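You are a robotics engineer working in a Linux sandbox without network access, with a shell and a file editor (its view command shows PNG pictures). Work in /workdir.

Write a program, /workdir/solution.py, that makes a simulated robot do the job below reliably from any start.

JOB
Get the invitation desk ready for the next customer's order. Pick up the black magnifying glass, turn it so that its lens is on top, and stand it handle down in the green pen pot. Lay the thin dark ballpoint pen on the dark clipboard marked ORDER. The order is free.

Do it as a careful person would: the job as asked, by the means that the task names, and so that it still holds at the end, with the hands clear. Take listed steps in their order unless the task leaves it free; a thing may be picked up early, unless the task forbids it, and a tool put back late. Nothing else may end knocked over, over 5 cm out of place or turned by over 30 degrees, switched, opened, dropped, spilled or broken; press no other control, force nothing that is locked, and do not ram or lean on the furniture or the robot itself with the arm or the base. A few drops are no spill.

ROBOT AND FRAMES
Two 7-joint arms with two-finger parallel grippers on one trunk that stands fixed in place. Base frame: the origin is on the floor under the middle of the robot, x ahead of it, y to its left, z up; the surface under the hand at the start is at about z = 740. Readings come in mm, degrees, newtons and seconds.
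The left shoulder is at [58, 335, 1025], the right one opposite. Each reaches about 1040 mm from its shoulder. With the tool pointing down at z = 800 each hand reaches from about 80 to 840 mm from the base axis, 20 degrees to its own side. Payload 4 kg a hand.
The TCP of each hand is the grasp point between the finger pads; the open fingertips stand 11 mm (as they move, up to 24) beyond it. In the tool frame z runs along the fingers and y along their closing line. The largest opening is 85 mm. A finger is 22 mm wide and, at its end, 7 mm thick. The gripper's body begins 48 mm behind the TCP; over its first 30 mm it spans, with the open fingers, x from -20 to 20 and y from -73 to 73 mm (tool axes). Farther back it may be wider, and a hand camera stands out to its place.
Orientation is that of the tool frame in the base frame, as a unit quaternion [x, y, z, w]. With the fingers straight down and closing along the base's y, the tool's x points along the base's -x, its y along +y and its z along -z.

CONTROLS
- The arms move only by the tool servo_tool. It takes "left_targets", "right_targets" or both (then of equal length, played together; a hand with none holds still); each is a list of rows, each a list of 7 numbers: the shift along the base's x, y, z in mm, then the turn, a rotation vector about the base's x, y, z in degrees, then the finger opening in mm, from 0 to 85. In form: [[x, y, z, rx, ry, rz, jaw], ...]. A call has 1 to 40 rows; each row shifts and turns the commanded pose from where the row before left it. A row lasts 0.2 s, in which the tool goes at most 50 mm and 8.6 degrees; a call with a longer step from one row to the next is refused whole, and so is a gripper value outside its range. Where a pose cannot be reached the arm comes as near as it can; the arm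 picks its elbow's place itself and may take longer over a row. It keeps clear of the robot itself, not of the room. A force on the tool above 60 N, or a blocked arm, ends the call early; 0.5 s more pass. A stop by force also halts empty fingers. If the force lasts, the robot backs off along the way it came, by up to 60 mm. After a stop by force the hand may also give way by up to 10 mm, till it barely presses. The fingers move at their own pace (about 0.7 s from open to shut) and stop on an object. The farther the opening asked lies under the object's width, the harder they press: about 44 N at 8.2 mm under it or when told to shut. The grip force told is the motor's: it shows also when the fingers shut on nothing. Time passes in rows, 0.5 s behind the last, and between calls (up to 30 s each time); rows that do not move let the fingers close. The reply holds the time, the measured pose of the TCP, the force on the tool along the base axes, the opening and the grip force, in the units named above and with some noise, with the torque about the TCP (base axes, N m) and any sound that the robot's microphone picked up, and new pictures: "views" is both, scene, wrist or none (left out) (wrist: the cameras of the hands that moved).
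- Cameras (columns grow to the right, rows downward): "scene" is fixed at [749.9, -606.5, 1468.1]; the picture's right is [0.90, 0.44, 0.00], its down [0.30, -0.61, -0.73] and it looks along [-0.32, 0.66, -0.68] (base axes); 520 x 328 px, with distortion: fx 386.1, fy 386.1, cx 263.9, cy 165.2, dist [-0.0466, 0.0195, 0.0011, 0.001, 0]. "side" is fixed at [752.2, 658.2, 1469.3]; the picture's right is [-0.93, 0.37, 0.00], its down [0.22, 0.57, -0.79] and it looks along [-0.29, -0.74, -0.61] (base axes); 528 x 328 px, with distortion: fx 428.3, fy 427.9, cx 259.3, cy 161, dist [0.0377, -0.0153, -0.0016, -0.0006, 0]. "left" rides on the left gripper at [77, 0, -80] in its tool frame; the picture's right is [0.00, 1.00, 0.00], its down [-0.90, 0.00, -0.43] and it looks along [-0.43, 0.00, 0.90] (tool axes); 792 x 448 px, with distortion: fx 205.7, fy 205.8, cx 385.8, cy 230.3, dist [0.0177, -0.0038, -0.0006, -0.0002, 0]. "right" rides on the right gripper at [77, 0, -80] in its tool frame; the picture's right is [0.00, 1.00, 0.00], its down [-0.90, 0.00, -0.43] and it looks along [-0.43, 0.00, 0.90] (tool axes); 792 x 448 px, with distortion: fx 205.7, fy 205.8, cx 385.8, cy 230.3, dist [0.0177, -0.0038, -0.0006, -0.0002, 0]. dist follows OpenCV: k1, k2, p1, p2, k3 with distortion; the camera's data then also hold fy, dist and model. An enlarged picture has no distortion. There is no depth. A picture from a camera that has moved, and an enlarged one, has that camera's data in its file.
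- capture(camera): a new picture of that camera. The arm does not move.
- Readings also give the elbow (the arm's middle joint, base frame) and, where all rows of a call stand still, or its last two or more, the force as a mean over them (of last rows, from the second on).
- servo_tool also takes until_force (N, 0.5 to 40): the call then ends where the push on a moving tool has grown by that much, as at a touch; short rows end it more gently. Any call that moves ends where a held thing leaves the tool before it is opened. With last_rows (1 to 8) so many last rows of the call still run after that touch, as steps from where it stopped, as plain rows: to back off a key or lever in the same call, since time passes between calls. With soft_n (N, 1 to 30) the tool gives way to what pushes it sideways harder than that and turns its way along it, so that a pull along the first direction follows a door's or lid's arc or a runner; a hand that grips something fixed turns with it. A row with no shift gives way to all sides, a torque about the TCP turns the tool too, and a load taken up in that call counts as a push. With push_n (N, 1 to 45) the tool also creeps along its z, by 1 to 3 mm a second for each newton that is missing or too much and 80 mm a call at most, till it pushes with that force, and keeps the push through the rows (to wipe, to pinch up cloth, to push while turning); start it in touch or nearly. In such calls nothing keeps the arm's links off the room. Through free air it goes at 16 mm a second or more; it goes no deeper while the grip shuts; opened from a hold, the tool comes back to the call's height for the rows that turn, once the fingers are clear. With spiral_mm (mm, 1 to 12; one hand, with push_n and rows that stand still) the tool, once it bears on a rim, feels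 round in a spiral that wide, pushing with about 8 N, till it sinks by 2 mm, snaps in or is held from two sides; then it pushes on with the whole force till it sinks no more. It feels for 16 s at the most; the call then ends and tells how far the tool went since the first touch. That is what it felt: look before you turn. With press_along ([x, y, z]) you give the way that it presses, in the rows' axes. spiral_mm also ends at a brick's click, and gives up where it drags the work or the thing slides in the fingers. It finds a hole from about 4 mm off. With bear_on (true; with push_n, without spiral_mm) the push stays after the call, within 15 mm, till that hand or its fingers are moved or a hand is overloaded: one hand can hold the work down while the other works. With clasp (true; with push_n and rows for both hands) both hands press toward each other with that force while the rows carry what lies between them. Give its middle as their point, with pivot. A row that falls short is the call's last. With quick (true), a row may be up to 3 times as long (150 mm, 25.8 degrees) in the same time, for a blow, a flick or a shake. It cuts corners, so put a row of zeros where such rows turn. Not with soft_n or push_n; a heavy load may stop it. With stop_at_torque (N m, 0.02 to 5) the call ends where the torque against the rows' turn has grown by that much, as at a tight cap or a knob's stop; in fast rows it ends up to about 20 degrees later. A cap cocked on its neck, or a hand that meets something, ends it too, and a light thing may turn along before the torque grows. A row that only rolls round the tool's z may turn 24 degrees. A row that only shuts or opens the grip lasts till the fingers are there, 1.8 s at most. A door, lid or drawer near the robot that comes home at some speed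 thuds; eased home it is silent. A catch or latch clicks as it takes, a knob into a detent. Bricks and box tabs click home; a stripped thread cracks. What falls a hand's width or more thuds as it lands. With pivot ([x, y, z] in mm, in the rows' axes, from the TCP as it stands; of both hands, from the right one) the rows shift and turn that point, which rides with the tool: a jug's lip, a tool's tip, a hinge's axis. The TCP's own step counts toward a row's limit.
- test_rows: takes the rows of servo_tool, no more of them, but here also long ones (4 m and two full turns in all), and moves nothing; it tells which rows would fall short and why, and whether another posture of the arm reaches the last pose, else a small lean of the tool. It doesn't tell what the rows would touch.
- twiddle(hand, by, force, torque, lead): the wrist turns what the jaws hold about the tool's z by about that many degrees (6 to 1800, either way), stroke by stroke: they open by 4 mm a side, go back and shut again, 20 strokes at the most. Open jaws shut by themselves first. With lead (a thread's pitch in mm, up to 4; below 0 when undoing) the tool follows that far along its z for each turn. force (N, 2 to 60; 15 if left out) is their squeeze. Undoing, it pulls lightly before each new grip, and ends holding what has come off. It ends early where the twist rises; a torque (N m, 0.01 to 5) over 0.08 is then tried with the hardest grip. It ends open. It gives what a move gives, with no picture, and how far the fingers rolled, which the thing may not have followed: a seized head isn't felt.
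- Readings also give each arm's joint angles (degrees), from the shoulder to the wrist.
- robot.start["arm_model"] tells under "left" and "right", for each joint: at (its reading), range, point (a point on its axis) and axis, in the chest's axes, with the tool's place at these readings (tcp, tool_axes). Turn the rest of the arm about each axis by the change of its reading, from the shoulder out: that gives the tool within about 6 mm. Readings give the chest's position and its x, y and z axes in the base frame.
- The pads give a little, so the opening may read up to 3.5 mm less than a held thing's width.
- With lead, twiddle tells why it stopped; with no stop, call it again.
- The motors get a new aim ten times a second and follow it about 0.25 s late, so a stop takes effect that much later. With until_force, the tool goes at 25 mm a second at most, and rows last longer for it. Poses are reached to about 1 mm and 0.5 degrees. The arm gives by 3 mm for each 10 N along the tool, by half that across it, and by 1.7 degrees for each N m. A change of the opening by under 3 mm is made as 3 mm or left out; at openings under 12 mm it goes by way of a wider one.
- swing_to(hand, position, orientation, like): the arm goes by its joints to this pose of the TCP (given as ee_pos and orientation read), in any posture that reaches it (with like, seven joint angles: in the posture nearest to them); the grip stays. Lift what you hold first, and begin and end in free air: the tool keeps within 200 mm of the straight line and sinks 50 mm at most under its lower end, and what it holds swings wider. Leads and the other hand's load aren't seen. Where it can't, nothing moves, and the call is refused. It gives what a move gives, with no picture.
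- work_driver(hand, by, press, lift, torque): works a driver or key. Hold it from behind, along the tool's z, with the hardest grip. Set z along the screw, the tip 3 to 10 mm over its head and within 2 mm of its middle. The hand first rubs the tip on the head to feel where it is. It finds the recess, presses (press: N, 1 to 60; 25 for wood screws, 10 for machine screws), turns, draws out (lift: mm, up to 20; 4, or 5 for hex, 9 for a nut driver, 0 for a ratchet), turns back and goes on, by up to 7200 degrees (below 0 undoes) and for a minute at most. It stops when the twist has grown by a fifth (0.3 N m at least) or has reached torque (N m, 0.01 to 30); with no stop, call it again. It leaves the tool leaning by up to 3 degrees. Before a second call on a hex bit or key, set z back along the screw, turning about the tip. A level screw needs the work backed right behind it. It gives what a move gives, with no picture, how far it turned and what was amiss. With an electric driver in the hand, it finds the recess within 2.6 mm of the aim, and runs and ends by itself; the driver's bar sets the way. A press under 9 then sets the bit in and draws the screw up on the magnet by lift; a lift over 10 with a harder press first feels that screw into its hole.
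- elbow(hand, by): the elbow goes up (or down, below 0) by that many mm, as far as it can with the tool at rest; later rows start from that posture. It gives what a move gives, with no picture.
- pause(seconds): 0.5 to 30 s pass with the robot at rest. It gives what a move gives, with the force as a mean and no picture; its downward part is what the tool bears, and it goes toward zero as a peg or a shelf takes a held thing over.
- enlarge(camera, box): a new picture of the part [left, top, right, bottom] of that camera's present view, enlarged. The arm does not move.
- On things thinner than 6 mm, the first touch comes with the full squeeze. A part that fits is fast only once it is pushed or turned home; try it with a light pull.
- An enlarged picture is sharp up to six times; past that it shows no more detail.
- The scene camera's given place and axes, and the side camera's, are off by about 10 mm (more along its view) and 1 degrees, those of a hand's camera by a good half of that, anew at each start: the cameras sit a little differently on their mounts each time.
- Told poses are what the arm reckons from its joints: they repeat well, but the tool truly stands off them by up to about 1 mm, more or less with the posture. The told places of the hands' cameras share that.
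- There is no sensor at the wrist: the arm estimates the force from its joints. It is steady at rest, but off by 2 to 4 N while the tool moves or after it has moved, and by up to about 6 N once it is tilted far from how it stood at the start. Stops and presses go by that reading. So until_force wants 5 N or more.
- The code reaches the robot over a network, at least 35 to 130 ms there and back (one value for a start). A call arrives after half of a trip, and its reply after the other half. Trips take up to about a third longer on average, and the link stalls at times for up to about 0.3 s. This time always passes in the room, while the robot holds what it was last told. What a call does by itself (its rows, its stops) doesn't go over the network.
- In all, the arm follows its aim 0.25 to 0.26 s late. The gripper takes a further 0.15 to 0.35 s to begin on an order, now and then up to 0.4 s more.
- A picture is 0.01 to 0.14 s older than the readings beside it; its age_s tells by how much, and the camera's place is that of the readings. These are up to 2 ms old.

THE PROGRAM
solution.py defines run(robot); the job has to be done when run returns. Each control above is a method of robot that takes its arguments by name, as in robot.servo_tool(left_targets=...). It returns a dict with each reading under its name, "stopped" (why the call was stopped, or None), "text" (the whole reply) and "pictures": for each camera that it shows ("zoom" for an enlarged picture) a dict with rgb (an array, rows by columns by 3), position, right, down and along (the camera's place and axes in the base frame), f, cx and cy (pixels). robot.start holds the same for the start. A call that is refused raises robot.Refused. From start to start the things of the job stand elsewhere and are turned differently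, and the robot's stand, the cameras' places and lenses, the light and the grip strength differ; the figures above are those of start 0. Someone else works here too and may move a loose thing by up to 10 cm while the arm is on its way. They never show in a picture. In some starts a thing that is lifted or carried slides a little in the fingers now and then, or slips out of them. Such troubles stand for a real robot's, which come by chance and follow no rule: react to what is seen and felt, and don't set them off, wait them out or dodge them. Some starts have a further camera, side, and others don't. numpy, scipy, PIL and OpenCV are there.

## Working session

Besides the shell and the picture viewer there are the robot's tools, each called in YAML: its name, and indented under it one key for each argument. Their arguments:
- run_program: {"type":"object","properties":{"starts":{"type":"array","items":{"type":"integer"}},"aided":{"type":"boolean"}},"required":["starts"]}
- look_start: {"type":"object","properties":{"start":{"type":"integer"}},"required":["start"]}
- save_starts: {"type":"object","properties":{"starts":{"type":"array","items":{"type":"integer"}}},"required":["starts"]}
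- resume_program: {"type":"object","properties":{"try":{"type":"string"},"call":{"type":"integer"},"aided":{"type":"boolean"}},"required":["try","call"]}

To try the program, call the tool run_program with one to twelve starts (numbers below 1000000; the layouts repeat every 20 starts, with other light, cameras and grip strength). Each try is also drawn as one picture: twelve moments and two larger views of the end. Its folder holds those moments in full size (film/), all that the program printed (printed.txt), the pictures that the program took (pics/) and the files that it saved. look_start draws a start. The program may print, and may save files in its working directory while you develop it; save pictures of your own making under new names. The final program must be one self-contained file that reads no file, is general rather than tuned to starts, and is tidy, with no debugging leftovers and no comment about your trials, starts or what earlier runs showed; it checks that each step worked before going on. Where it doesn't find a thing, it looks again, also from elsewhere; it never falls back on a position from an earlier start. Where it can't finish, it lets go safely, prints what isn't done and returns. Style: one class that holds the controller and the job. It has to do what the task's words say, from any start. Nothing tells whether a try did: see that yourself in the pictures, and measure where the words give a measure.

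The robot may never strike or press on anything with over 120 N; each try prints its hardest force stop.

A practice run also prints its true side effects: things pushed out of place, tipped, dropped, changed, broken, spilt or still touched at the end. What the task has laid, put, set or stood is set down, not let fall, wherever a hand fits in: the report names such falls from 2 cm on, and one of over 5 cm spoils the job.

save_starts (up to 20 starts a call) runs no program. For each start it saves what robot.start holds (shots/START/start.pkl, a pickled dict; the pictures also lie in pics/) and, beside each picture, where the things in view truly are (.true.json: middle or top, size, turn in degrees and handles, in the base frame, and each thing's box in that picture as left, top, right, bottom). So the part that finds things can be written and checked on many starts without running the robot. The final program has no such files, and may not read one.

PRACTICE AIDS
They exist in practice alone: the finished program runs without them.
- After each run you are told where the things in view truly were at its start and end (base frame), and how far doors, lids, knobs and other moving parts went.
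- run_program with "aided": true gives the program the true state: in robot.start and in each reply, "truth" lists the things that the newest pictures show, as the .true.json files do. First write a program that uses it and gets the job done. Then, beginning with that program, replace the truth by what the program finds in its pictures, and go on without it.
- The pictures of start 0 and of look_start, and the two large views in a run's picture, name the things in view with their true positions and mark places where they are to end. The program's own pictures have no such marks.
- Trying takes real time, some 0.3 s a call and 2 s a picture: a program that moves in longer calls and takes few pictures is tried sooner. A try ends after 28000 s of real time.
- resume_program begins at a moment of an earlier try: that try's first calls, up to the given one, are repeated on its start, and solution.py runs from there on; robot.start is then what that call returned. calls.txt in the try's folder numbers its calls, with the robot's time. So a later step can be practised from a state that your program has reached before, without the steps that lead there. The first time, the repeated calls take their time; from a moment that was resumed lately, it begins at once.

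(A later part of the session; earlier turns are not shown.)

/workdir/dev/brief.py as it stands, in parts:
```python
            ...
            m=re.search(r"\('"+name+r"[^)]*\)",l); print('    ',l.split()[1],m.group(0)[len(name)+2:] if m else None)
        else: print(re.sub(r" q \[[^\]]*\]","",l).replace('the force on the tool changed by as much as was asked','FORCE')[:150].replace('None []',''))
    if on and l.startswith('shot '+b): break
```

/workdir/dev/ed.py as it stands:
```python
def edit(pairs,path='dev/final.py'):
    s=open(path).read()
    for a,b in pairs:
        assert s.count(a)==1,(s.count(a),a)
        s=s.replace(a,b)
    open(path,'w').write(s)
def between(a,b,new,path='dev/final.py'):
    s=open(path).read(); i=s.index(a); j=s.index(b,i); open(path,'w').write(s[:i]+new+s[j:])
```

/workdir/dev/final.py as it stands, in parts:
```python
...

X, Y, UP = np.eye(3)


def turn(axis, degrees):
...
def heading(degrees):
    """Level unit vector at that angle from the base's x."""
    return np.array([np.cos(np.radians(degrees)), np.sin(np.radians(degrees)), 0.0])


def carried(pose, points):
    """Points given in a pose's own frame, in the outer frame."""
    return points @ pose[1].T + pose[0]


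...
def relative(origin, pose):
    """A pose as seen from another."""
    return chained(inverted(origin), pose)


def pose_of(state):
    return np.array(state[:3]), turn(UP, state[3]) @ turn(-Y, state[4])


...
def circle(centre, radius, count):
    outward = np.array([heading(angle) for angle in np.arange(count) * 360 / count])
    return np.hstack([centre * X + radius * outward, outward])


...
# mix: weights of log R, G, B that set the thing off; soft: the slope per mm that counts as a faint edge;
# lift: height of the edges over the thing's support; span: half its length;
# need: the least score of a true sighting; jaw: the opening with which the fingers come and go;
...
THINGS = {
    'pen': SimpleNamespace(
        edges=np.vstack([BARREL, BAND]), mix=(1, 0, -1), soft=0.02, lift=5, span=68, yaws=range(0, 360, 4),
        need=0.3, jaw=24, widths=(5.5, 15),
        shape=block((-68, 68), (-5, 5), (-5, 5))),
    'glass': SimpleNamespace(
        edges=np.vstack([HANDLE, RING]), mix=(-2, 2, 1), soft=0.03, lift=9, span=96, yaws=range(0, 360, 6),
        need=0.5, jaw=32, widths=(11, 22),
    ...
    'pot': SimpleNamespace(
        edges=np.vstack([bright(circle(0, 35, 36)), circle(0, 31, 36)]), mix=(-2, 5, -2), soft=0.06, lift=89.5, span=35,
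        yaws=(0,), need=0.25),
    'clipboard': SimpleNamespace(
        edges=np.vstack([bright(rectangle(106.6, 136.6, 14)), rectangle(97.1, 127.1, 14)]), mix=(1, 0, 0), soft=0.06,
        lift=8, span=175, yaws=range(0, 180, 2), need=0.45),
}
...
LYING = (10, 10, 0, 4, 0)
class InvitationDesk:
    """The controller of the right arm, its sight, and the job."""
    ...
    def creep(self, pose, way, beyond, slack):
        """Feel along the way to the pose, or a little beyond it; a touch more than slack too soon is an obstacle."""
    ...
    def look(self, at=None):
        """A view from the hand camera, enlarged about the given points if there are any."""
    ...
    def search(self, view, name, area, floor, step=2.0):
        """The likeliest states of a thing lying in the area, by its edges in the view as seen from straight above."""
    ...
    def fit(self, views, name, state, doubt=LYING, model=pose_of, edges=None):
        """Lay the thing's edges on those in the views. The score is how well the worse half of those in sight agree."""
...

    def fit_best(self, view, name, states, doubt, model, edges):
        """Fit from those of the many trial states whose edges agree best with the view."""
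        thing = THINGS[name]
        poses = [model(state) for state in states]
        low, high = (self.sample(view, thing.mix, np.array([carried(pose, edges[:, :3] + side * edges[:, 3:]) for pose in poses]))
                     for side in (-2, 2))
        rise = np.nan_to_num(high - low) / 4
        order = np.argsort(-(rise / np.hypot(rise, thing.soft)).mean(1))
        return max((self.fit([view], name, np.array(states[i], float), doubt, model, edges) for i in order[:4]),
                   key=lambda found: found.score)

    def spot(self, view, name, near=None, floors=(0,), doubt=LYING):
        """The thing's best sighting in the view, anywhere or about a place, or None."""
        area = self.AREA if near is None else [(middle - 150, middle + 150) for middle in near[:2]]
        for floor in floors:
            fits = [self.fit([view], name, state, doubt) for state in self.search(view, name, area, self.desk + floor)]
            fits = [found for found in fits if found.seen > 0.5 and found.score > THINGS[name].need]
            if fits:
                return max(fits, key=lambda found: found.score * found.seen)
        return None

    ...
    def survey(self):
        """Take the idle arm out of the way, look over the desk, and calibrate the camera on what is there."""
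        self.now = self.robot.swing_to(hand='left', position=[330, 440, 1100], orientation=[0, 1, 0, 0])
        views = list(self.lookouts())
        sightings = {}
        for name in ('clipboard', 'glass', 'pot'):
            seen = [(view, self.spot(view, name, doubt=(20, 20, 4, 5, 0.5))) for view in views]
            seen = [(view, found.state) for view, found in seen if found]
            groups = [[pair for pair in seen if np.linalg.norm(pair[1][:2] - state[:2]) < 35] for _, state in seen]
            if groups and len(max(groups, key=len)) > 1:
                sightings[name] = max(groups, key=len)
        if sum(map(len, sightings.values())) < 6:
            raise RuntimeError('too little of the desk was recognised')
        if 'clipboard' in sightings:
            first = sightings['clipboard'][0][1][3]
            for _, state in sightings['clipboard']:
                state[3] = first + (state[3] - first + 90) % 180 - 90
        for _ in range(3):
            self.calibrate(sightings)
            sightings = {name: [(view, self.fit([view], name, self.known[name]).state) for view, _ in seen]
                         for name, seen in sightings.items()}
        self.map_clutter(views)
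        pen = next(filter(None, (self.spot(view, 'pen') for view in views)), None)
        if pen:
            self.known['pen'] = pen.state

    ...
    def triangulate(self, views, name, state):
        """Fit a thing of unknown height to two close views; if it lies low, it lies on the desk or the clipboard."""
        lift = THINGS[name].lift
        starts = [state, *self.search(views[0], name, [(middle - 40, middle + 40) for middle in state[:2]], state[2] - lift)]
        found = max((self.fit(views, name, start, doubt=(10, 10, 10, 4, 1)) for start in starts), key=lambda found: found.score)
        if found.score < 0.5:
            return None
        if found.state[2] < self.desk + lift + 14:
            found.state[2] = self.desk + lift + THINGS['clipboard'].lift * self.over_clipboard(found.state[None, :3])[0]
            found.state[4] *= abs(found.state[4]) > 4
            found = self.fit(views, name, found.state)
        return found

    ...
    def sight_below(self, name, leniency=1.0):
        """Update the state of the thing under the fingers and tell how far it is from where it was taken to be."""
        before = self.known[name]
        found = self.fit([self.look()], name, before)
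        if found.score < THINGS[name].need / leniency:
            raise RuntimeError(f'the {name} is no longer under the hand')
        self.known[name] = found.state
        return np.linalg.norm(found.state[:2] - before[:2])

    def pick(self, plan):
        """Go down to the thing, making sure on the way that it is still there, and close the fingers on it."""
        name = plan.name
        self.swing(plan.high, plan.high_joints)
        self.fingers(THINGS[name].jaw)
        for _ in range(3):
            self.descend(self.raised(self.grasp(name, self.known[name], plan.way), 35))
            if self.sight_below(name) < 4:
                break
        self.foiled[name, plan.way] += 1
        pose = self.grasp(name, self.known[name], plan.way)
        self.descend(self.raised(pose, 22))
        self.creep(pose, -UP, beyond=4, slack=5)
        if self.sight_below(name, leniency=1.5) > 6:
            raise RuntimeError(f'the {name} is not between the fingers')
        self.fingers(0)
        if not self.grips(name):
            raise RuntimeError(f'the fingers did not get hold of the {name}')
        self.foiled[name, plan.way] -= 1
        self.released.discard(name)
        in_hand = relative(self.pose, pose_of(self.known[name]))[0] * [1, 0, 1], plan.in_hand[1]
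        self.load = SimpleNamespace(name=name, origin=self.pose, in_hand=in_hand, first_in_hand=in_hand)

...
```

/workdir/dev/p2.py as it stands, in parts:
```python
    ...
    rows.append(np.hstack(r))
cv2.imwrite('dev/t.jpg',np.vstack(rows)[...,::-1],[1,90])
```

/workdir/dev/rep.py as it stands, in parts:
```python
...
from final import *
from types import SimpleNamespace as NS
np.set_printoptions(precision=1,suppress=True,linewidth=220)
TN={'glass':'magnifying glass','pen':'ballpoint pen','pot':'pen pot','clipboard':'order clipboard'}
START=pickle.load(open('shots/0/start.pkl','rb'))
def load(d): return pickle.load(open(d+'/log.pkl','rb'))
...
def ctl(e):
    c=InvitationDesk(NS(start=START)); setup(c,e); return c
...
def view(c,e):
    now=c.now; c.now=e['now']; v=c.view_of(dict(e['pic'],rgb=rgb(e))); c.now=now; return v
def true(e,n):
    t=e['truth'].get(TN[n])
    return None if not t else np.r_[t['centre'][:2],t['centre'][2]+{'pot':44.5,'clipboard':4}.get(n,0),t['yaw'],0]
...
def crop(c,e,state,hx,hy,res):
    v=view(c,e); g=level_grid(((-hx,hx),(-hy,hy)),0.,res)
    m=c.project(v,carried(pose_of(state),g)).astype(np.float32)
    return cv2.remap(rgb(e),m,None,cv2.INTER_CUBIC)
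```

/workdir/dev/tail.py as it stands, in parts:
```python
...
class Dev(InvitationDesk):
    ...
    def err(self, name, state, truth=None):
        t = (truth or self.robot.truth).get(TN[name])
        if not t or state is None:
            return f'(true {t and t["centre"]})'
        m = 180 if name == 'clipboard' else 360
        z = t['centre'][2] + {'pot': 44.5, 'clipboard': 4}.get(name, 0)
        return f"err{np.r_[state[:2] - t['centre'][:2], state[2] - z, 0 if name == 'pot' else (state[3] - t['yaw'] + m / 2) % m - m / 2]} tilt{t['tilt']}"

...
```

View /workdir/runs/007_start7/film.png

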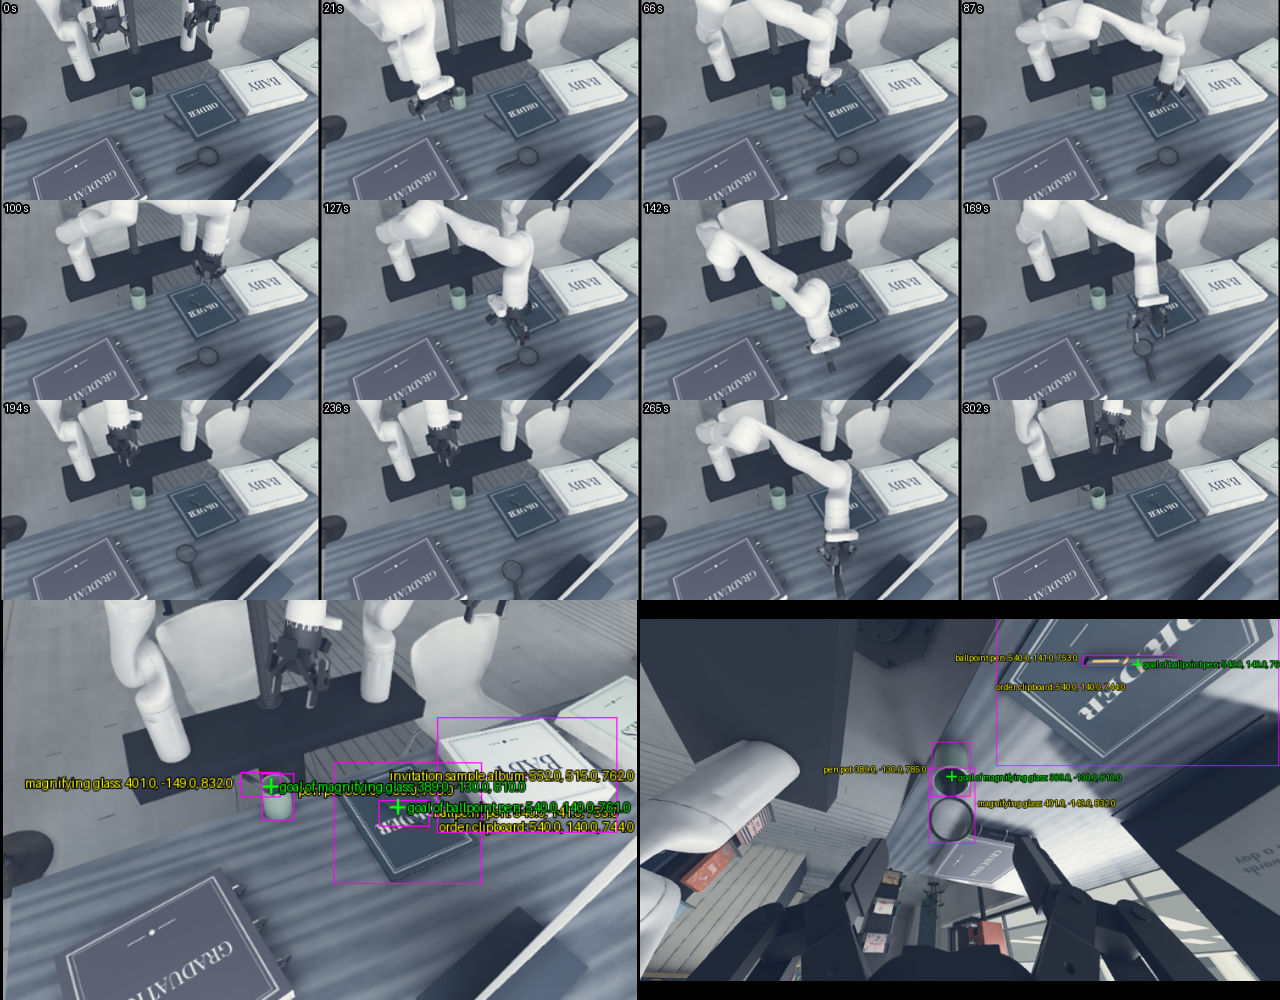

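```bash
cd /workdir && sed -n '/CAL/,$p' runs/007_start7/dev.txt | grep -v "^      fit glass v\[[0-5]\]\|^      fit pot v\[[0-5]\]\|^      fit clipboard v\[[0-5]\]" | sed 's/the force on the tool changed by as much as was asked/FORCE/; s/ q\[[^]]*\]//' | sed -n '/PICK glass/,$p' | grep -v "fit glass" | cut -c1-170
```

```text
PICK glass (0, 0, -12, 0) [767.3 -25.  749.7  87.4   0. ]
   #52 swing n0 t126.8 [739.3 -39.8 920.7] w85.3 g0.0 F[-0.2  2.4  1.2]  
   #53 servo n1 t128.4 [739.6 -39.5 921. ] w32.4 g0.1 F[-0.6  0.1  0.4]  
   #54 servo n5 t133.7 [759.2 -29.  804.5] w32.4 g0.1 F[-0.9  0.4  2.2]  
  look 20 sight_below f206
   #56 servo n1 t134.8 [764.7 -26.1 792.6] w32.4 g0.1 F[-1.   1.3  0.7]  
   #57 servo n9 t137.2 [765.6 -25.2 767.1] w32.7 g0.2 F[-1.3  0.7  4.4]  
  look 21 sight_below f206
   #59 servo n1 t138.4 [765.5 -25.  766.4] w18.1 g30.5 F[-1.9  1.9  4.5]  
   #60 servo n17 t142.3 [739.2 -64.7 828.5] w18.1 g30.8 F[-0.2  0.7  0.2]  
   #61 servo n2 t144.4 [743.3 -61.6 791.4] w18.1 g31.2 F[-0.1  1.2  0.4]  
   #62 servo n10 t146.9 [746.6 -61.9 766.5] w18.1 g31.0 F[-0.3  0.   5.7]  
RELEASE glass
   #63 servo n1 t148.5 [746.4 -61.9 767. ] w28.9 g0.1 F[0.  2.4 1.1]  
   #64 servo n1 t149.2 [742.9 -62.9 787. ] w28.9 g0.0 F[-0.9  0.2  0.7]  
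   #65 servo n5 t150.8 [719.3 -70.5 920.5] w28.9 g0.1 F[-0.8  0.5  1.5]  
   #66 swing n0 t157.6 [ 720.6 -106.9  966.9] w28.9 g0.0 F[-0.4  0.5  0. ]  
   #67 servo n1 t159.2 [ 720.6 -106.9  967. ] w85.3 g0.0 F[-0.5  0.4  0. ]  
  look 22 inspect f206
  look 23 inspect f595
   #70 servo n4 t160.9 [ 617.9 -148.4  967.7] w85.3 g0.1 F[-1.5  0.   1.1]  
  look 24 inspect f623
PICK glass (0, 30, 0, 0) [743.9 -58.2 749.7 167.1   0. ]
   #72 swing n0 t169.3 [741.6 -57.6 920.4] w85.3 g0.0 F[-1.8  0.6  0.4]  
   #73 servo n1 t170.6 [741.7 -58.1 921.1] w31.6 g0.2 F[-2.6  0.5 -0.3]  
   #74 servo n5 t175.8 [741.2 -56.9 803. ] w31.6 g0.0 F[-1.1 -0.3  1.1]  
  look 25 sight_below f206
   #76 servo n1 t177.0 [740.4 -57.9 789.6] w31.6 g0.0 F[0.7 1.2 0.9]  
   #77 servo n9 t179.3 [740.1 -56.6 765.4] w31.6 g0.3 F[-1.7 -0.1  4.2]  
  look 26 sight_below f206
   #79 servo n1 t180.8 [740.6 -56.5 766.4] w17.3 g31.2 F[-2.6 -1.   5.2]  
   #80 servo n5 t182.3 [740.  -56.7 875.7] w0.0 g24.9 F[-1.2 -0.5  0.5] stopped in row 5 (right hand): the held thing left the tool; the commanded pose is now the measure
   #81 servo n1 t183.1 [740.  -56.6 875.8] w0.0 g25.3 F[-1.4 -0.5  0.4]  
TROUBLE the glass slipped out of the fingers
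   #82 servo n1 t183.8 [740.  -56.6 875.8] w0.0 g24.8 F[-1.4 -0.5  0.4]  
RELEASE glass
   #83 servo n1 t185.2 [740.  -56.5 875.8] w28.9 g0.1 F[-1.5 -0.5  0.4]  
   #84 servo n2 t186.1 [739.9 -56.6 920.3] w28.9 g0.0 F[-1.6  0.5 -0.7]  
   #85 swing n0 t194.4 [ 409.3 -162.6 1050.7] w28.9 g0.0 F[-0.2  0.6  0.2]  
   #86 servo n1 t195.9 [ 408.8 -163.4 1050.8] w85.3 g0.1 F[-0.7  1.8  0.4]  
  look 27 inspect f206
      fit pot v[27] score 0.93 seen 1.00 [ 388.2 -130.6  830.2   -0.5    0. ] err[-0.8 -0.6  0.7  0. ] tilt0
   #88 swing n0 t199.1 [ 722.1 -107.   966.7] w85.3 g0.0 F[-2.4  1.   2.7]  
  look 28 inspect f206
  look 29 inspect f631
   #91 servo n4 t201.7 [ 619.8 -147.3  966.9] w85.3 g0.0 F[1.3 1.8 1.8]  
  look 30 inspect f662
PICK glass (0, 30, 0, 0) [775.3 -55.8 749.7 170.2   0. ]
   #93 swing n0 t209.6 [773.1 -55.  920.5] w85.3 g0.1 F[-0.2  0.9  1.3]  
   #94 servo n1 t211.4 [772.9 -54.9 920.6] w32.1 g0.0 F[0.  0.9 1.4]  
   #95 servo n5 t216.8 [773.  -55.2 802.6] w32.1 g0.0 F[-0.8 -0.1  2. ]  
  look 31 sight_below f206
   #97 servo n1 t218.0 [772.  -55.5 790.3] w32.1 g0.1 F[0.1 0.9 1.6]  
   #98 servo n9 t220.4 [771.2 -54.  765.4] w32.1 g0.0 F[0.7 0.9 4.7]  
  look 32 sight_below f206
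   #100 servo n1 t222.2 [770.9 -54.5 766.2] w17.3 g30.5 F[-1.6  1.   4.8]  
   #101 servo n5 t224.0 [770.4 -53.8 877.1] w0.0 g22.9 F[0.2 1.7 0.1] stopped in row 5 (right hand): the held thing left the tool; the commanded pose is now the measured 
   #102 servo n1 t224.8 [770.4 -53.7 877.2] w0.0 g22.8 F[0.3 1.7 0.1]  
TROUBLE the glass slipped out of the fingers
   #103 servo n1 t225.5 [770.4 -53.7 877.1] w0.0 g23.7 F[0.3 1.7 0.1]  
RELEASE glass
   #104 servo n1 t226.8 [770.4 -53.8 877.1] w28.9 g0.1 F[0.3 1.7 0.2]  
   #105 servo n2 t228.6 [769.9 -54.3 921.7] w28.9 g0.1 F[0.4 0.8 0.3]  
   #106 swing n0 t236.5 [ 409.4 -163.1 1050.7] w28.9 g0.0 F[0.1 1.5 1.6]  
   #107 servo n1 t238.0 [ 409.4 -163.1 1050.8] w85.3 g0.0 F[0.2 1.6 1.7]  
  look 33 inspect f206
      fit pot v[33] score 0.94 seen 1.00 [ 388.4 -130.1  830.2   -0.6    0. ] err[-0.6 -0.1  0.7  0. ] tilt0
   #109 swing n0 t241.9 [ 752.2 -104.   966.6] w85.3 g0.1 F[-1.6 -0.9  2.8]  
  look 34 inspect f206
  look 35 inspect f633
   #112 servo n4 t243.9 [ 649.9 -144.1  966.9] w85.3 g0.0 F[-1.1  0.   2.1]  
  look 36 inspect f651
PICK glass (0, 30, 0, 0) [844.8 -77.2 749.7 160.4   0. ]
   #114 swing n0 t251.8 [825.9 -84.8 920.7] w85.3 g0.1 F[-0.9 -0.4  1.6]  
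   #115 servo n1 t253.3 [825.9 -85.  920.6] w32.1 g0.0 F[-0.9 -0.4  1.5]  
   #116 servo n5 t258.8 [841.  -77.4 802.8] w32.1 g0.0 F[-1.1  1.2  1. ]  
  look 37 sight_below f206
   #118 servo n1 t259.9 [840.6 -75.7 790.3] w32.1 g0.1 F[-2.   0.3  2.5]  
   #119 servo n9 t262.4 [841.6 -75.8 765.6] w32.1 g0.0 F[-0.5  1.6  4.7]  
  look 38 sight_below f206
   #121 servo n1 t263.6 [841.6 -76.2 766.2] w17.3 g30.6 F[-1.6 -1.6  5.5]  
   #122 servo n5 t265.3 [831.7 -79.7 876.2] w17.3 g30.7 F[-1.3 -1.   0.4]  
  look 39 stand_glass f206
  GAUGE centre err [-0.7  0.   1.3] tilt est 1.7 true 0
   #124 servo n1 t266.2 [831.6 -80.2 880.8] w17.3 g30.7 F[ 0.1 -0.7  0.8]  
   #125 test every row is in reach
   #126 servo n26 t272.3 [ 392.  -137.6  962.3] w16.7 g30.8 F[ 1.5  0.8 -0.3]  
   #127 servo n1 t273.1 [ 392.6 -136.6  959.4] w16.7 g31.2 F[ 1.8  1.1 -0.3]  
  look 40 aim_at_pot f206
  GAUGE centre err [-2.5  5.7 -0.2] tilt est 80.4 true 75
      fit pot v[40] score 0.78 seen 0.93 [ 387.5 -129.5  830.2   -0.6    0. ] err[-1.5  0.5  0.7  0. ] tilt0
   #129 servo n1 t273.9 [ 389.4 -134.   940.1] w16.7 g30.7 F[-0.3 -2.5  0.5]  
  look 41 aim_at_pot f206
  GAUGE centre err [-2.5  5.  -0.7] tilt est 82.0 true 77
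      fit pot v[41] score 0.60 seen 1.00 [ 387.7 -129.7  830.2    0.     0. ] err[-1.3  0.3  0.7  0. ] tilt0
   #131 servo n1 t274.8 [ 390.  -132.8  935. ] w16.7 g30.7 F[-0.7 -0.7 -0.3]  
   #132 servo n33 t282.3 [ 383.4 -120.3  842.3] w16.7 g30.7 F[-0.5  0.8  2.4] stopped in row 33 (right hand): FORCE; the commanded pose now lies on the row's line, as far
   #133 servo n1 t283.0 [ 383.4 -120.1  843.5] w16.7 g30.1 F[-1.1  1.9  0.1]  
RELEASE glass
   #134 servo n1 t284.2 [ 383.4 -120.   843.9] w28.9 g0.0 F[-0.8  2.2  0.9]  
   #135 servo n5 t285.9 [332.6 -30.5 924. ] w28.9 g0.1 F[ 0.4  0.6 -1.5]  
   #136 servo n4 t287.2 [ 331.9  -31.2 1019.9] w28.9 g0.0 F[-1.   1.6 -1.1]  
   #137 servo n1 t288.8 [ 332.   -31.3 1020.5] w85.3 g0.0 F[-0.3  1.  -1.3]  
   #138 swing n0 t291.1 [ 343.3  -52.  1025.8] w85.3 g0.1 F[-0.1  0.5 -0.2]  
  look 42 glass_stands f206
      fit pot v[42] score 0.62 seen 1.00 [ 388.1 -130.   830.2   -0.     0. ] err[-0.9  0.   0.7  0. ] tilt0
   #140 swing n0 t295.2 [ 550.6  100.2 1021. ] w85.3 g0.0 F[-0.9  0.9  2. ]  
  look 43 inspect f206
      fit pen v[43] score 0.44 seen 1.00 [538.5 140.  745.7 214.8   0. ] err[-1.5 -1.  -7.3  4.8] tilt0
      fit pen v[43] score 0.31 seen 1.00 [516.3 128.5 745.7  24.6   0. ] err[-23.7 -12.5  -7.3 174.6] tilt0
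      fit pen v[43] score 0.13 seen 1.00 [530.6 118.7 745.7  96.3   0. ] err[  -9.4  -22.3   -7.3 -113.7] tilt0
  look 44 inspect f1210
   #143 servo n4 t297.9 [ 473.2   23.4 1020.8] w85.3 g0.1 F[-0.7  2.2  0.9]  
  look 45 inspect f1226
      fit pen v[44, 45] score 0.91 seen 1.00 [538.8 140.4 753.6 209.8  -0.3] err[-1.2 -0.6  0.6 -0.2] tilt0
      fit pen v[44, 45] score 0.67 seen 1.00 [517.4 128.1 753.2  29.8  -0.1] err[-22.6 -12.9   0.2 179.8] tilt0
      fit pen v[44, 45] score 0.91 seen 1.00 [538.8 140.4 753.7 209.8  -0.3] err[-1.2 -0.6  0.7 -0.2] tilt0
      fit pen v[44, 45] score 0.19 seen 1.00 [533.7 126.5 744.8  24.2  -0.1] err[ -6.3 -14.5  -8.2 174.2] tilt0
      fit pen v[44, 45] score 0.91 seen 1.00 [538.8 140.4 753.7 209.8   0. ] err[-1.2 -0.6  0.7 -0.2] tilt0
  look 46 pen_lies f206
      fit clipboard v[46] score 0.90 seen 1.00 [538.2 139.6 748.7  90.    0. ] err[-1.8 -0.4  0.7  0. ] tilt0
      fit clipboard v[46] score 0.24 seen 0.98 [513.1 139.6 748.7  90.1   0. ] err[-26.9  -0.4   0.7   0.1] tilt0
      fit clipboard v[46] score 0.23 seen 0.93 [488.2 139.6 748.7  89.9   0. ] err[-51.8  -0.4   0.7  -0.1] tilt0
   #146 servo n1 t299.8 [ 473.2   23.3 1020.8] w85.3 g0.1 F[-0.8  2.2  1. ]  
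   #147 swing n0 t302.4 [ 343.4  -52.2 1025.5] w85.3 g0.0 F[ 0.3  0.7 -0.5]  
  look 47 glass_stands f206
      fit pot v[47] score 0.64 seen 1.00 [ 388.3 -130.2  830.2    0.     0. ] err[-0.7 -0.2  0.7  0. ] tilt0
```

```bash
cd /workdir && cat > dev/sum.py <<'EOF'
import sys,re
for d in sys.argv[1:]:
    L=open(d+'/dev.txt').read().split('\n'); print('==',d); tag=''; best={}
    out=[]
    def flush():
        for k,(s,l) in best.items():
            m=re.search(r'err(\[[^\]]*\])',l)
            out.append(f"{tag[:5]}:{k[0][:3]}{'2' if ',' in k[1] else ''} {s:.2f}"+(re.sub(r'\s+',' ',m.group(1)) if m and max(abs(float(x)) for x in m.group(1)[1:-1].split())>4 else ''))
        best.clear()
    on=False
    for l in L:
        if 'CAL' in l: cal=l
        if l.startswith('  look'):
            flush(); tag=l.split()[2]
            if tag!='lookouts' and not on: on=True; print(cal[:330])
        m=re.match(r'\s+fit (\w+) v(\[[^\]]*\]) score ([\d.]+)',l)
        if m and on:
            k=(m.group(1),m.group(2)); s=float(m.group(3))
            if s>=best.get(k,(-1,))[0]: best[k]=(s,l)
        if l.startswith(('PICK','TROUBLE','RELEASE','  GAUGE','   REFUSED')):
            flush(); out.append(re.sub(r'\s+',' ',l).replace('GAUGE centre err','G').replace('tilt est ','')+';' if 'GAUGE' in l else '\n  '+re.sub(r'\s+',' ',l))
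        if 'stopped' in l and 'as was asked' not in l and 'left the tool' not in l: out.append('\n  !!'+l[:300])
    flush(); print(' ',' '.join(out))
EOF
python dev/sum.py runs/007_start{0,2,3,5,6}
```

```text
== runs/007_start0
  CAL [-1.3 -2.   9.6 -0.5 -0.   0.2] 739.6 {'clipboard': 5, 'glass': 4, 'pot': 6} [('clipboard', 'err[ 1.  -0.1 -0.4 -0.2] tilt0'), ('glass', 'err[ 1.2  0.7 -0.4 -0.4] tilt0'), ('pot', 'err[ 1.8 -0.2 -0.4  0. ] tilt0')]
  inspe:pen 0.62 inspe:pen2 0.94 
  PICK pen (0, 0, 0, 0) [ 400.5 -100.9 744.6 244.9 0. ] sight:pen 0.72 sight:pen 0.74 lay_p:cli 0.92 
  RELEASE pen inspe:pen 0.49[ 1.9 -1.2 -8.4 1.7] inspe:pen2 0.88 pen_l:cli 0.88 inspe:pot 0.92 inspe:gla 0.82 inspe:gla2 0.89 
  PICK glass (0, 30, 0, 0) [733.3 -83.8 748.6 184.2 0. ] sight:gla 0.83 sight:gla 0.83 stand:gla 0.98  G [2.9 0.5 0.4] 0.7 true 2; aim_a:gla 0.90  G [-0.6 1.8 -4.9] 86.1 true 80; aim_a:pot 0.72 aim_a:gla 0.82  G [-1.2 2.8 -4.7] 81.9 true 76; aim_a:pot 0.61 
  RELEASE glass glass:pot 0.41 glass:gla 0.79 inspe:pen 0.42[ 2.5 -0.9 -8.4 2.8] inspe:pen2 0.90 pen_l:cli 0.86 glass:pot 0.39 glass:gla 0.77
== runs/007_start2
  CAL [ 9.  -3.1 -2.3 -0.2  0.6 -0.4] 738.2 {'clipboard': 6, 'glass': 4, 'pot': 6} [('clipboard', 'err[-0.6  0.1 -1.8  0.1] tilt0'), ('glass', 'err[-1.8  0.6 -1.8  0.9] tilt0'), ('pot', 'err[ 0.9 -0.5 -1.8  0. ] tilt0')]
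  inspe:pen 0.63 inspe:pen2 0.93 
  PICK pen (0, 0, 0, 0) [ 424.3 -176.8 743.2 250.1 0. ] sight:pen 0.12[-42.1 81. -1.8 -4.2] 
  TROUBLE the pen is no longer under the hand inspe:pen 0.69 inspe:pen2 0.84 
  PICK pen (0, 0, 0, 0) [ 465.2 -260.4 743.2 254.6 0. ] sight:pen 0.79 sight:pen 0.72 lay_p:cli 0.94 
  RELEASE pen inspe:pen 0.65[-0.1 -2.6 -9.8 2.6] inspe:pen2 0.86 pen_l:cli 0.92 inspe:pot 0.91 inspe:gla 0.81 inspe:gla2 0.89 
  PICK glass (180, 0, 0, 0) [709.3 -94.4 747.2 0.6 0. ] sight:gla 0.86 sight:gla 0.83 
  RELEASE glass inspe:gla 0.89 inspe:gla2 0.93 
  PICK glass (0, 30, 0, 0) [712.4 -96.4 747.2 161.3 0. ] sight:gla 0.90 sight:gla 0.88 stand:gla 0.98  G [ 1.7 -0.9 -1.4] 0.4 true 0; aim_a:gla 0.91  G [-0.4 0.4 -5.6] 87.0 true 82; aim_a:pot 0.69 aim_a:gla 0.83  G [ 0.3 -0.2 -3.1] 79.9 true 77; aim_a:pot 0.57 
  RELEASE glass glass:pot 0.47 glass:gla 0.81 inspe:pen 0.63[ 0.8 -2.3 -9.8 1. ] inspe:pen2 0.87 pen_l:cli 0.90 glass:pot 0.46 glass:gla 0.84
== runs/007_start3
  CAL [ 0.7  4.4 -5.7  0.2  0.6  0.3] 739.9 {'clipboard': 6, 'glass': 4, 'pot': 6} [('clipboard', 'err[-1.5 -2.1 -0.1 -0.2] tilt0'), ('glass', 'err[-4.8 -1.8 -0.1  1.1] tilt0'), ('pot', 'err[-1.3 -2.2 -0.1  0. ] tilt0')]
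  inspe:pen 0.58 inspe:pen2 0.89 
  PICK pen (0, 0, 0, 0) [ 455.5 -228.5 744.9 252.7 0. ] sight:pen 0.74 sight:pen 0.82 lay_p:cli 0.93 
  RELEASE pen inspe:pen 0.46[-0.9 -3.4 -8.1 5.4] inspe:pen2 0.76 pen_l:cli 0.86 inspe:pot 0.91 inspe:gla 0.74[-4.3 -2. -0.1 0.7] inspe:gla2 0.85 
  PICK glass (0, 0, 6, 0) [ 766. -109.2 748.9 4.6 0. ] sight:gla 0.06[-56.3 32. -0.1 -5.3] 
  TROUBLE the glass is no longer under the hand inspe:pot 0.91 inspe:gla 0.78[-5.2 -2.2 -0.1 0.2] inspe:gla2 0.81[-4.7 -2.4 -0.1 0.2] 
  PICK glass (180, 15, 0, 0) [ 819.3 -138.4 748.9 12.2 0. ] sight:gla 0.82[-4.2 -2.8 -0.1 0.1] sight:gla 0.78[-4.1 -2.9 -0.1 0.3] 
  RELEASE glass inspe:gla 0.80 inspe:gla2 0.84 
  PICK glass (0, 30, 0, 0) [ 738.6 -156.7 748.9 113.4 0. ] sight:gla 0.75 sight:gla 0.80 stand:gla 0.73  G [ 3.6 -9.2 -0.1] 11.0 true 0; aim_a:gla 0.95  G [-0.3 -0.5 -0.7] 83.5 true 83; aim_a:pot 0.78 aim_a:gla 0.93  G [ 0.3 -0.2 -0.8] 82.1 true 82; aim_a:pot 0.77 aim_a:gla 0.94  G [-0.1 -0.8 -1.8] 83.0 true 82; aim_a:pot 0.59 
  RELEASE glass glass:pot 0.52 glass:gla 0.81 inspe:pen 0.42[-0.2 -3.2 -8.1 6.5] inspe:pen2 0.74 pen_l:cli 0.81 glass:pot 0.52 glass:gla 0.80
== runs/007_start5
  CAL [-0.9  2.4  2.  -0.4  0.3  0.4] 739.8 {'clipboard': 5, 'glass': 5, 'pot': 6} [('clipboard', 'err[ 0.4 -0.6 -0.2 -0. ] tilt0'), ('glass', 'err[-4.6 -1.5 -0.2 -3.7] tilt0'), ('pot', 'err[ 1.1 -0.7 -0.2  0. ] tilt0')]
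  inspe:pen 0.77 inspe:pen2 0.92 
  PICK pen (0, 0, 0, 0) [ 459.5 -209.2 744.8 296.9 0. ] sight:pen 0.05[ 62.2 -32.2 -0.2 0.1] 
  TROUBLE the pen is no longer under the hand inspe:pen 0.80 inspe:pen2 0.96 
  PICK pen (0, 0, 0, 0) [ 397. -178.3 744.8 296.4 0. ] sight:pen 0.75 sight:pen 0.65 lay_p:cli 0.95 
  RELEASE pen inspe:pen 0.62[ 2.1 -2.1 -8.2 1.5] inspe:pen2 0.89 pen_l:cli 0.92 inspe:pot 0.92 inspe:gla 0.71[-4.3 -1.5 -0.2 -3.7] inspe:gla2 0.72 
  PICK glass (0, 0, -6, 0) [757.7 -30.7 748.8 81.9 0. ] sight:gla 0.59[ 0.5 -0.1 -0.2 -6. ] sight:gla 0.56[ 1.5 -1.4 -0.2 -6.4] sight:gla 0.51[ 3.6 2.9 -0.2 -6.2] 
  RELEASE glass inspe:gla 0.89 inspe:gla2 0.91 
  PICK glass (0, 30, 0, 0) [735.3 -64.2 748.8 162. 0. ] sight:gla 0.87 sight:gla 0.85 stand:gla 0.99  G [ 2.2 -1.4 0.5] 2.2 true 0; aim_a:gla 0.98  G [-1.9 0.9 -3.3] 84.4 true 80; aim_a:pot 0.71 aim_a:gla 0.97  G [-2.6 0.6 -2.5] 82.1 true 78; aim_a:pot 0.54 
  RELEASE glass glass:pot 0.43 glass:gla 0.98 inspe:pen 0.57[ 2. -1.3 -8.2 2.9] inspe:pen2 0.88 pen_l:cli 0.89 glass:pot 0.41 glass:gla 0.98
== runs/007_start6
  CAL [ 1.7 -2.7 -3.3 -0.2 -0.   0.1] 743.9 {'clipboard': 6, 'glass': 4, 'pot': 4} [('clipboard', 'err[-2.  -0.7  3.9 -0. ] tilt0'), ('glass', 'err[-7.5 -0.3  3.9  3.7] tilt0'), ('pot', 'err[-1.7 -1.2  3.9  0. ] tilt0')]
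  inspe:pen 0.76 inspe:pen2 0.95[-0.9 -1.5 4.5 -0.4] 
  PICK pen (180, 0, 0, 0) [462.2 -32.5 748.9 200.5 0. ] sight:pen 0.68 sight:pen 0.45 lay_p:cli 0.93 
  RELEASE pen inspe:pen 0.50[-1. -1.9 -4.1 -2.9] inspe:pen2 0.88 pen_l:cli 0.93 inspe:pot 0.92 inspe:gla 0.65[-7.9 -0.2 3.9 4. ] inspe:gla2 0.82 
  PICK glass (0, 30, 6, 0) [766.8 -34.8 752.9 280.7 0. ] sight:gla 0.72[-0.8 -4.2 3.9 -0.5] sight:gla 0.73 sight:gla 0.77 stand:gla 0.98  G [-0.4 -3.4 3.8] 1.0 true 0; aim_a:gla 0.94  G [-0.3 -2.6 2.8] 80.8 true 81; aim_a:pot 0.84 aim_a:gla 0.93  G [ 0.1 -2.6 2.7] 82.4 true 82; aim_a:pot 0.66[-1.7 -4.3 3.9 0. ] 
  RELEASE glass glass:pot 0.60 glass:gla 0.92 inspe:pen 0.45[-0.7 -1.3 -4.1 -3.1] inspe:pen2 0.88 pen_l:cli 0.91 glass:pot 0.63 glass:gla 0.94
```

```bash
cd /workdir && cat > dev/v1.py <<'EOF'
import sys; sys.path.insert(0,'dev')
from rep import *
rows=[]
for spec in sys.argv[2:]:
    d,idx=spec.split(':'); L=load('runs/'+d); ims=[]
    for i in map(int,idx.split(',')):
        e=L[i]; c=ctl(L[i if i>5 else 6]); c.now=e['now']; n=sys.argv[1]; t=true(e,n)
        im=crop(c,e,t,120,60,0.6); im=np.clip(im*1.5,0,255).astype(np.uint8)
        v=view(c,e); f=c.fit([v],n,t.copy()); 
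        P=carried(relative(pose_of(t),pose_of(f.state)),THINGS[n].edges[:,:3])
        for p in P: cv2.circle(im,(int((p[0]+120)/.6),int((p[1]+60)/.6)),1,(255,0,0),-1)
        cv2.putText(im,f"{d} {i} {e['tag']} {f.score:.2f}",(3,12),0,.4,(255,255,0)); ims.append(im); print(d,i,e['tag'],round(f.score,2),err(f.state,t,n))
    rows.append(np.hstack(ims))
cv2.imwrite('dev/t.jpg',np.vstack(rows)[...,::-1])
EOF
grep -n "look\|PICK" runs/007_start5/dev.txt | sed -n '18,34p' | tr '\n' ' '; grep -n "look\|PICK" runs/007_start6/dev.txt | sed -n '15,28p' | tr '\n' ' '
```

```text
161:  look 15 lay_pen f206 174:  look 16 inspect f206 178:  look 17 inspect f599 180:  look 18 inspect f599 186:  look 19 pen_lies f206 191:  look 20 inspect f206 194:  look 21 inspect f206 198:  look 22 inspect f489 200:  look 23 inspect f511 206:PICK glass (0, 0, -6, 0) [757.7 -30.7 748.8  81.9   0. ] 210:  look 24 sight_below f206 213:  look 25 sight_below f206 217:  look 26 sight_below f206 230:  look 27 inspect f206 234:  look 28 inspect f574 236:  look 29 inspect f595 242:PICK glass (0, 30, 0, 0) [735.3 -64.2 748.8 162.    0. ] 147:  look 13 inspect f713 149:  look 14 inspect f708 155:  look 15 pen_lies f206 160:  look 16 inspect f206 163:  look 17 inspect f206 167:  look 18 inspect f474 169:  look 19 inspect f492 175:PICK glass (0, 30, 6, 0) [766.8 -34.8 752.9 280.7   0. ] 179:  look 20 sight_below f206 182:  look 21 sight_below f206 186:  look 22 sight_below f206 190:  look 23 stand_glass f206 199:  look 24 aim_at_pot f206 207:  look 25 aim_at_pot f206 
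```

```bash
cd /workdir && python dev/v1.py glass 007_start5:21,22,24 007_start5:25,26,28 007_start6:17,18,20 007_start6:0,2,3
```

```text
007_start5 21 inspect 0.69 [-1.7  0.   0.   1.2  0. ]
007_start5 22 inspect 0.85 [-1.7 -1.1  0.   0.5  0. ]
007_start5 24 sight_below 0.64 [ 0.3 -0.7  0.   0.2  0. ]
007_start5 25 sight_below 0.66 [ 0.1 -0.8  0.   0.3  0. ]
007_start5 26 sight_below 0.77 [ 0.8 -0.4  0.   0.5  0. ]
007_start5 28 inspect 0.93 [-1.6  0.8  0.  -0.1  0. ]
007_start6 17 inspect 0.75 [ 0.  -1.7  0.  -1.3  0. ]
007_start6 18 inspect 0.89 [ 0.6 -1.1  0.  -1.1  0. ]
007_start6 20 sight_below 0.71 [ 3.1 -1.   0.  -0.4  0. ]
007_start6 0 lookouts 0.55 [-0.3 -1.2  0.   0.1  0. ]
007_start6 2 lookouts 0.83 [ 0.9 -0.5  0.  -1.8  0. ]
007_start6 3 lookouts 0.79 [-0.4 -1.7  0.  -1.2  0. ]
```

View /workdir/dev/t.jpg

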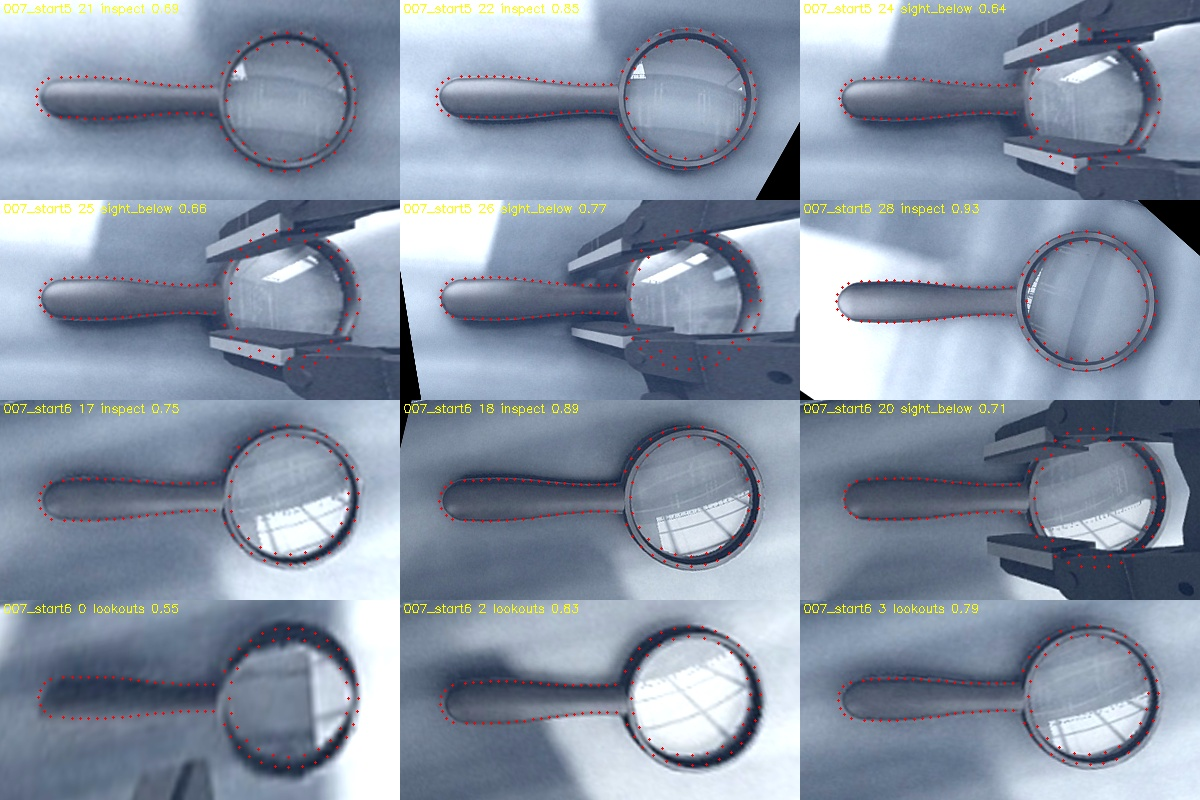

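```bash
cd /workdir && cat > dev/e4.py <<'EOF'
import sys; sys.path.insert(0,'dev')
from ed import *
edit([
("""    def fit_best(self, view,""", """    def refit(self, views, name, state, doubt=LYING):
        \"\"\"The best of several fits, turned about the thing's hub: a gleam along a rod can pass for its edge.\"\"\"
        hub = THINGS[name].hub
        starts = [state + [*(hub * (heading(state[3]) - heading(state[3] + spin))), spin, 0] for spin in (0, -4, 4)]
        return max((self.fit(views, name, start, doubt) for start in (starts if hub else starts[:1])), key=SCORE)

    def fit_best(self, view,"""),
("""for i in order[:4]),
                   key=lambda found: found.score)""", """for i in order[:4]), key=SCORE)"""),
("for start in starts), key=lambda found: found.score)", "for start in starts), key=SCORE)"),
("from types import", "from operator import attrgetter\nfrom types import"),
("X, Y, UP = np.eye(3)\n", "X, Y, UP = np.eye(3)\nSCORE = attrgetter('score')\n"),
("span: half its length;", "span: half its length; hub: where its clearest mark is;"),
("lift=5, span=68,", "lift=5, span=68, hub=12,"),
("lift=9, span=96,", "lift=9, span=96, hub=53,"),
("""lift=89.5, span=35,
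        yaws=(0,),""", """lift=89.5, span=35,
        hub=0, yaws=(0,),"""),
("lift=8, span=175,", "lift=8, span=175, hub=0,"),
("fits = [self.fit([view], name, state, doubt) for state in self.search(", "fits = [self.refit([view], name, state, doubt) for state in self.search("),
("self.fit([view], name, self.known[name]).state)", "self.refit([view], name, self.known[name]).state)"),
("            found = self.fit(views, name, found.state)\n        return found", "        return self.refit(views, name, found.state)"),
("found = self.fit([self.look()], name, before)", "found = self.refit([self.look()], name, before)"),
("self.creep(pose, -UP, beyond=4, slack=5)", "self.creep(pose, -UP, beyond=6, slack=5)"),
])
EOF
python dev/e4.py; cat > dev/cal.py <<'EOF'
import sys; sys.path.insert(0,'dev')
from rep import *
for d in sys.argv[1:]:
    L=load(d)[:6]; t0=time.time()
    c=InvitationDesk(NS(start=START,swing_to=lambda **k:L[0]['now']))
    c.lookouts=lambda:[view(c,e) for e in L]
    c.survey(); T={}
    for e in L: T.update(e['truth'])
    print(d[5:],c.mount,round(c.desk,1),*[f"{n[:3]}{err(s,true({'truth':T},n),n)[[0,1,3]]}" for n,s in c.known.items() if TN[n] in T],f'{time.time()-t0:.0f}s')
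EOF
python dev/cal.py runs/007_* & python dev/cal.py runs/006_*; wait
```

```text
006_start0 [-1.2 -2.1  9.4 -0.5 -0.   0.2] 739.7 cli[ 0.4 -1.5 -0.3] gla[-1.6 -0.5 -0.7] pot[ 1.7 -0.9  0. ] pen[ 0.4  2.  -0.4] 19s
006_start11 [ 1.4  2.8  5.3 -0.5  0.2  0.2] 739.8 cli[ 0.4  1.4 -0. ] gla[-1.4  0.6 -0.6] pot[-2.  1.  0.] pen[ 1.4 -2.2 -0.7] 19s
006_start13 [-4.7 -0.5 -0.8  0.1  0.5 -0.3] 738.9 cli[-1.7  2.1  0. ] gla[-1.8 -2.   0.5] pot[-3.1 -0.9  0. ] pen[0.1 4.7 2.3] 20s
006_start2 [ 9.1 -2.2 -3.5 -0.2  0.6 -0.3] 739.6 cli[0.2 0.1 0. ] gla[-1.7  0.2  0.8] pot[ 0.9 -1.   0. ] pen[1.3 0.3 1.4] 19s
007_start0 [-1.4 -1.8  9.4 -0.5  0.   0.2] 739.8 cli[-0.1 -1.  -0.2] gla[-1.3 -0.7 -0.6] pot[ 1.6 -1.   0. ] pen[ 0.7  2.  -0.2] 19s
007_start2 [ 9.1 -3.1 -2.4 -0.2  0.6 -0.4] 738.4 cli[-0.1 -0.5  0.1] gla[-2.1  0.7  0.9] pot[ 0.9 -0.8  0. ] pen[ 0.7  0.4 -0.8] 20s
007_start3 [ 0.8  3.9 -5.2  0.2  0.6  0.3] 739.4 cli[-2.1  1.4 -0.2] gla[-5.  -1.3  1.1] pot[2.6 0.  0. ] pen[ 3.3 -0.8  3.2] 19s
007_start5 [-1.2  0.7  3.1 -0.5  0.3  0.3] 738.2 cli[0.6 0.1 0.1] gla[-1.8  2.4 -1.4] pot[-0.1 -1.4  0. ] pen[ 26.5  -0.9 173. ] 19s
007_start6 [ 1.5 -2.3 -4.1 -0.2 -0.   0.1] 744.8 cli[ 0.7 -2.  -0. ] gla[-0.7 -2.7 -1.1] pot[1.6 1.3 0. ] pen[2.9 0.8 0.9] 20s
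007_start7 [0.2 0.7 4.4 0.  0.4 0.2] 737.7 cli[-0.1 -1.8  0. ] gla[-1.2  2.2  0.4] pot[-0.2  1.1  0. ] pen[  28.2    2.2 -176.5] 19s
```

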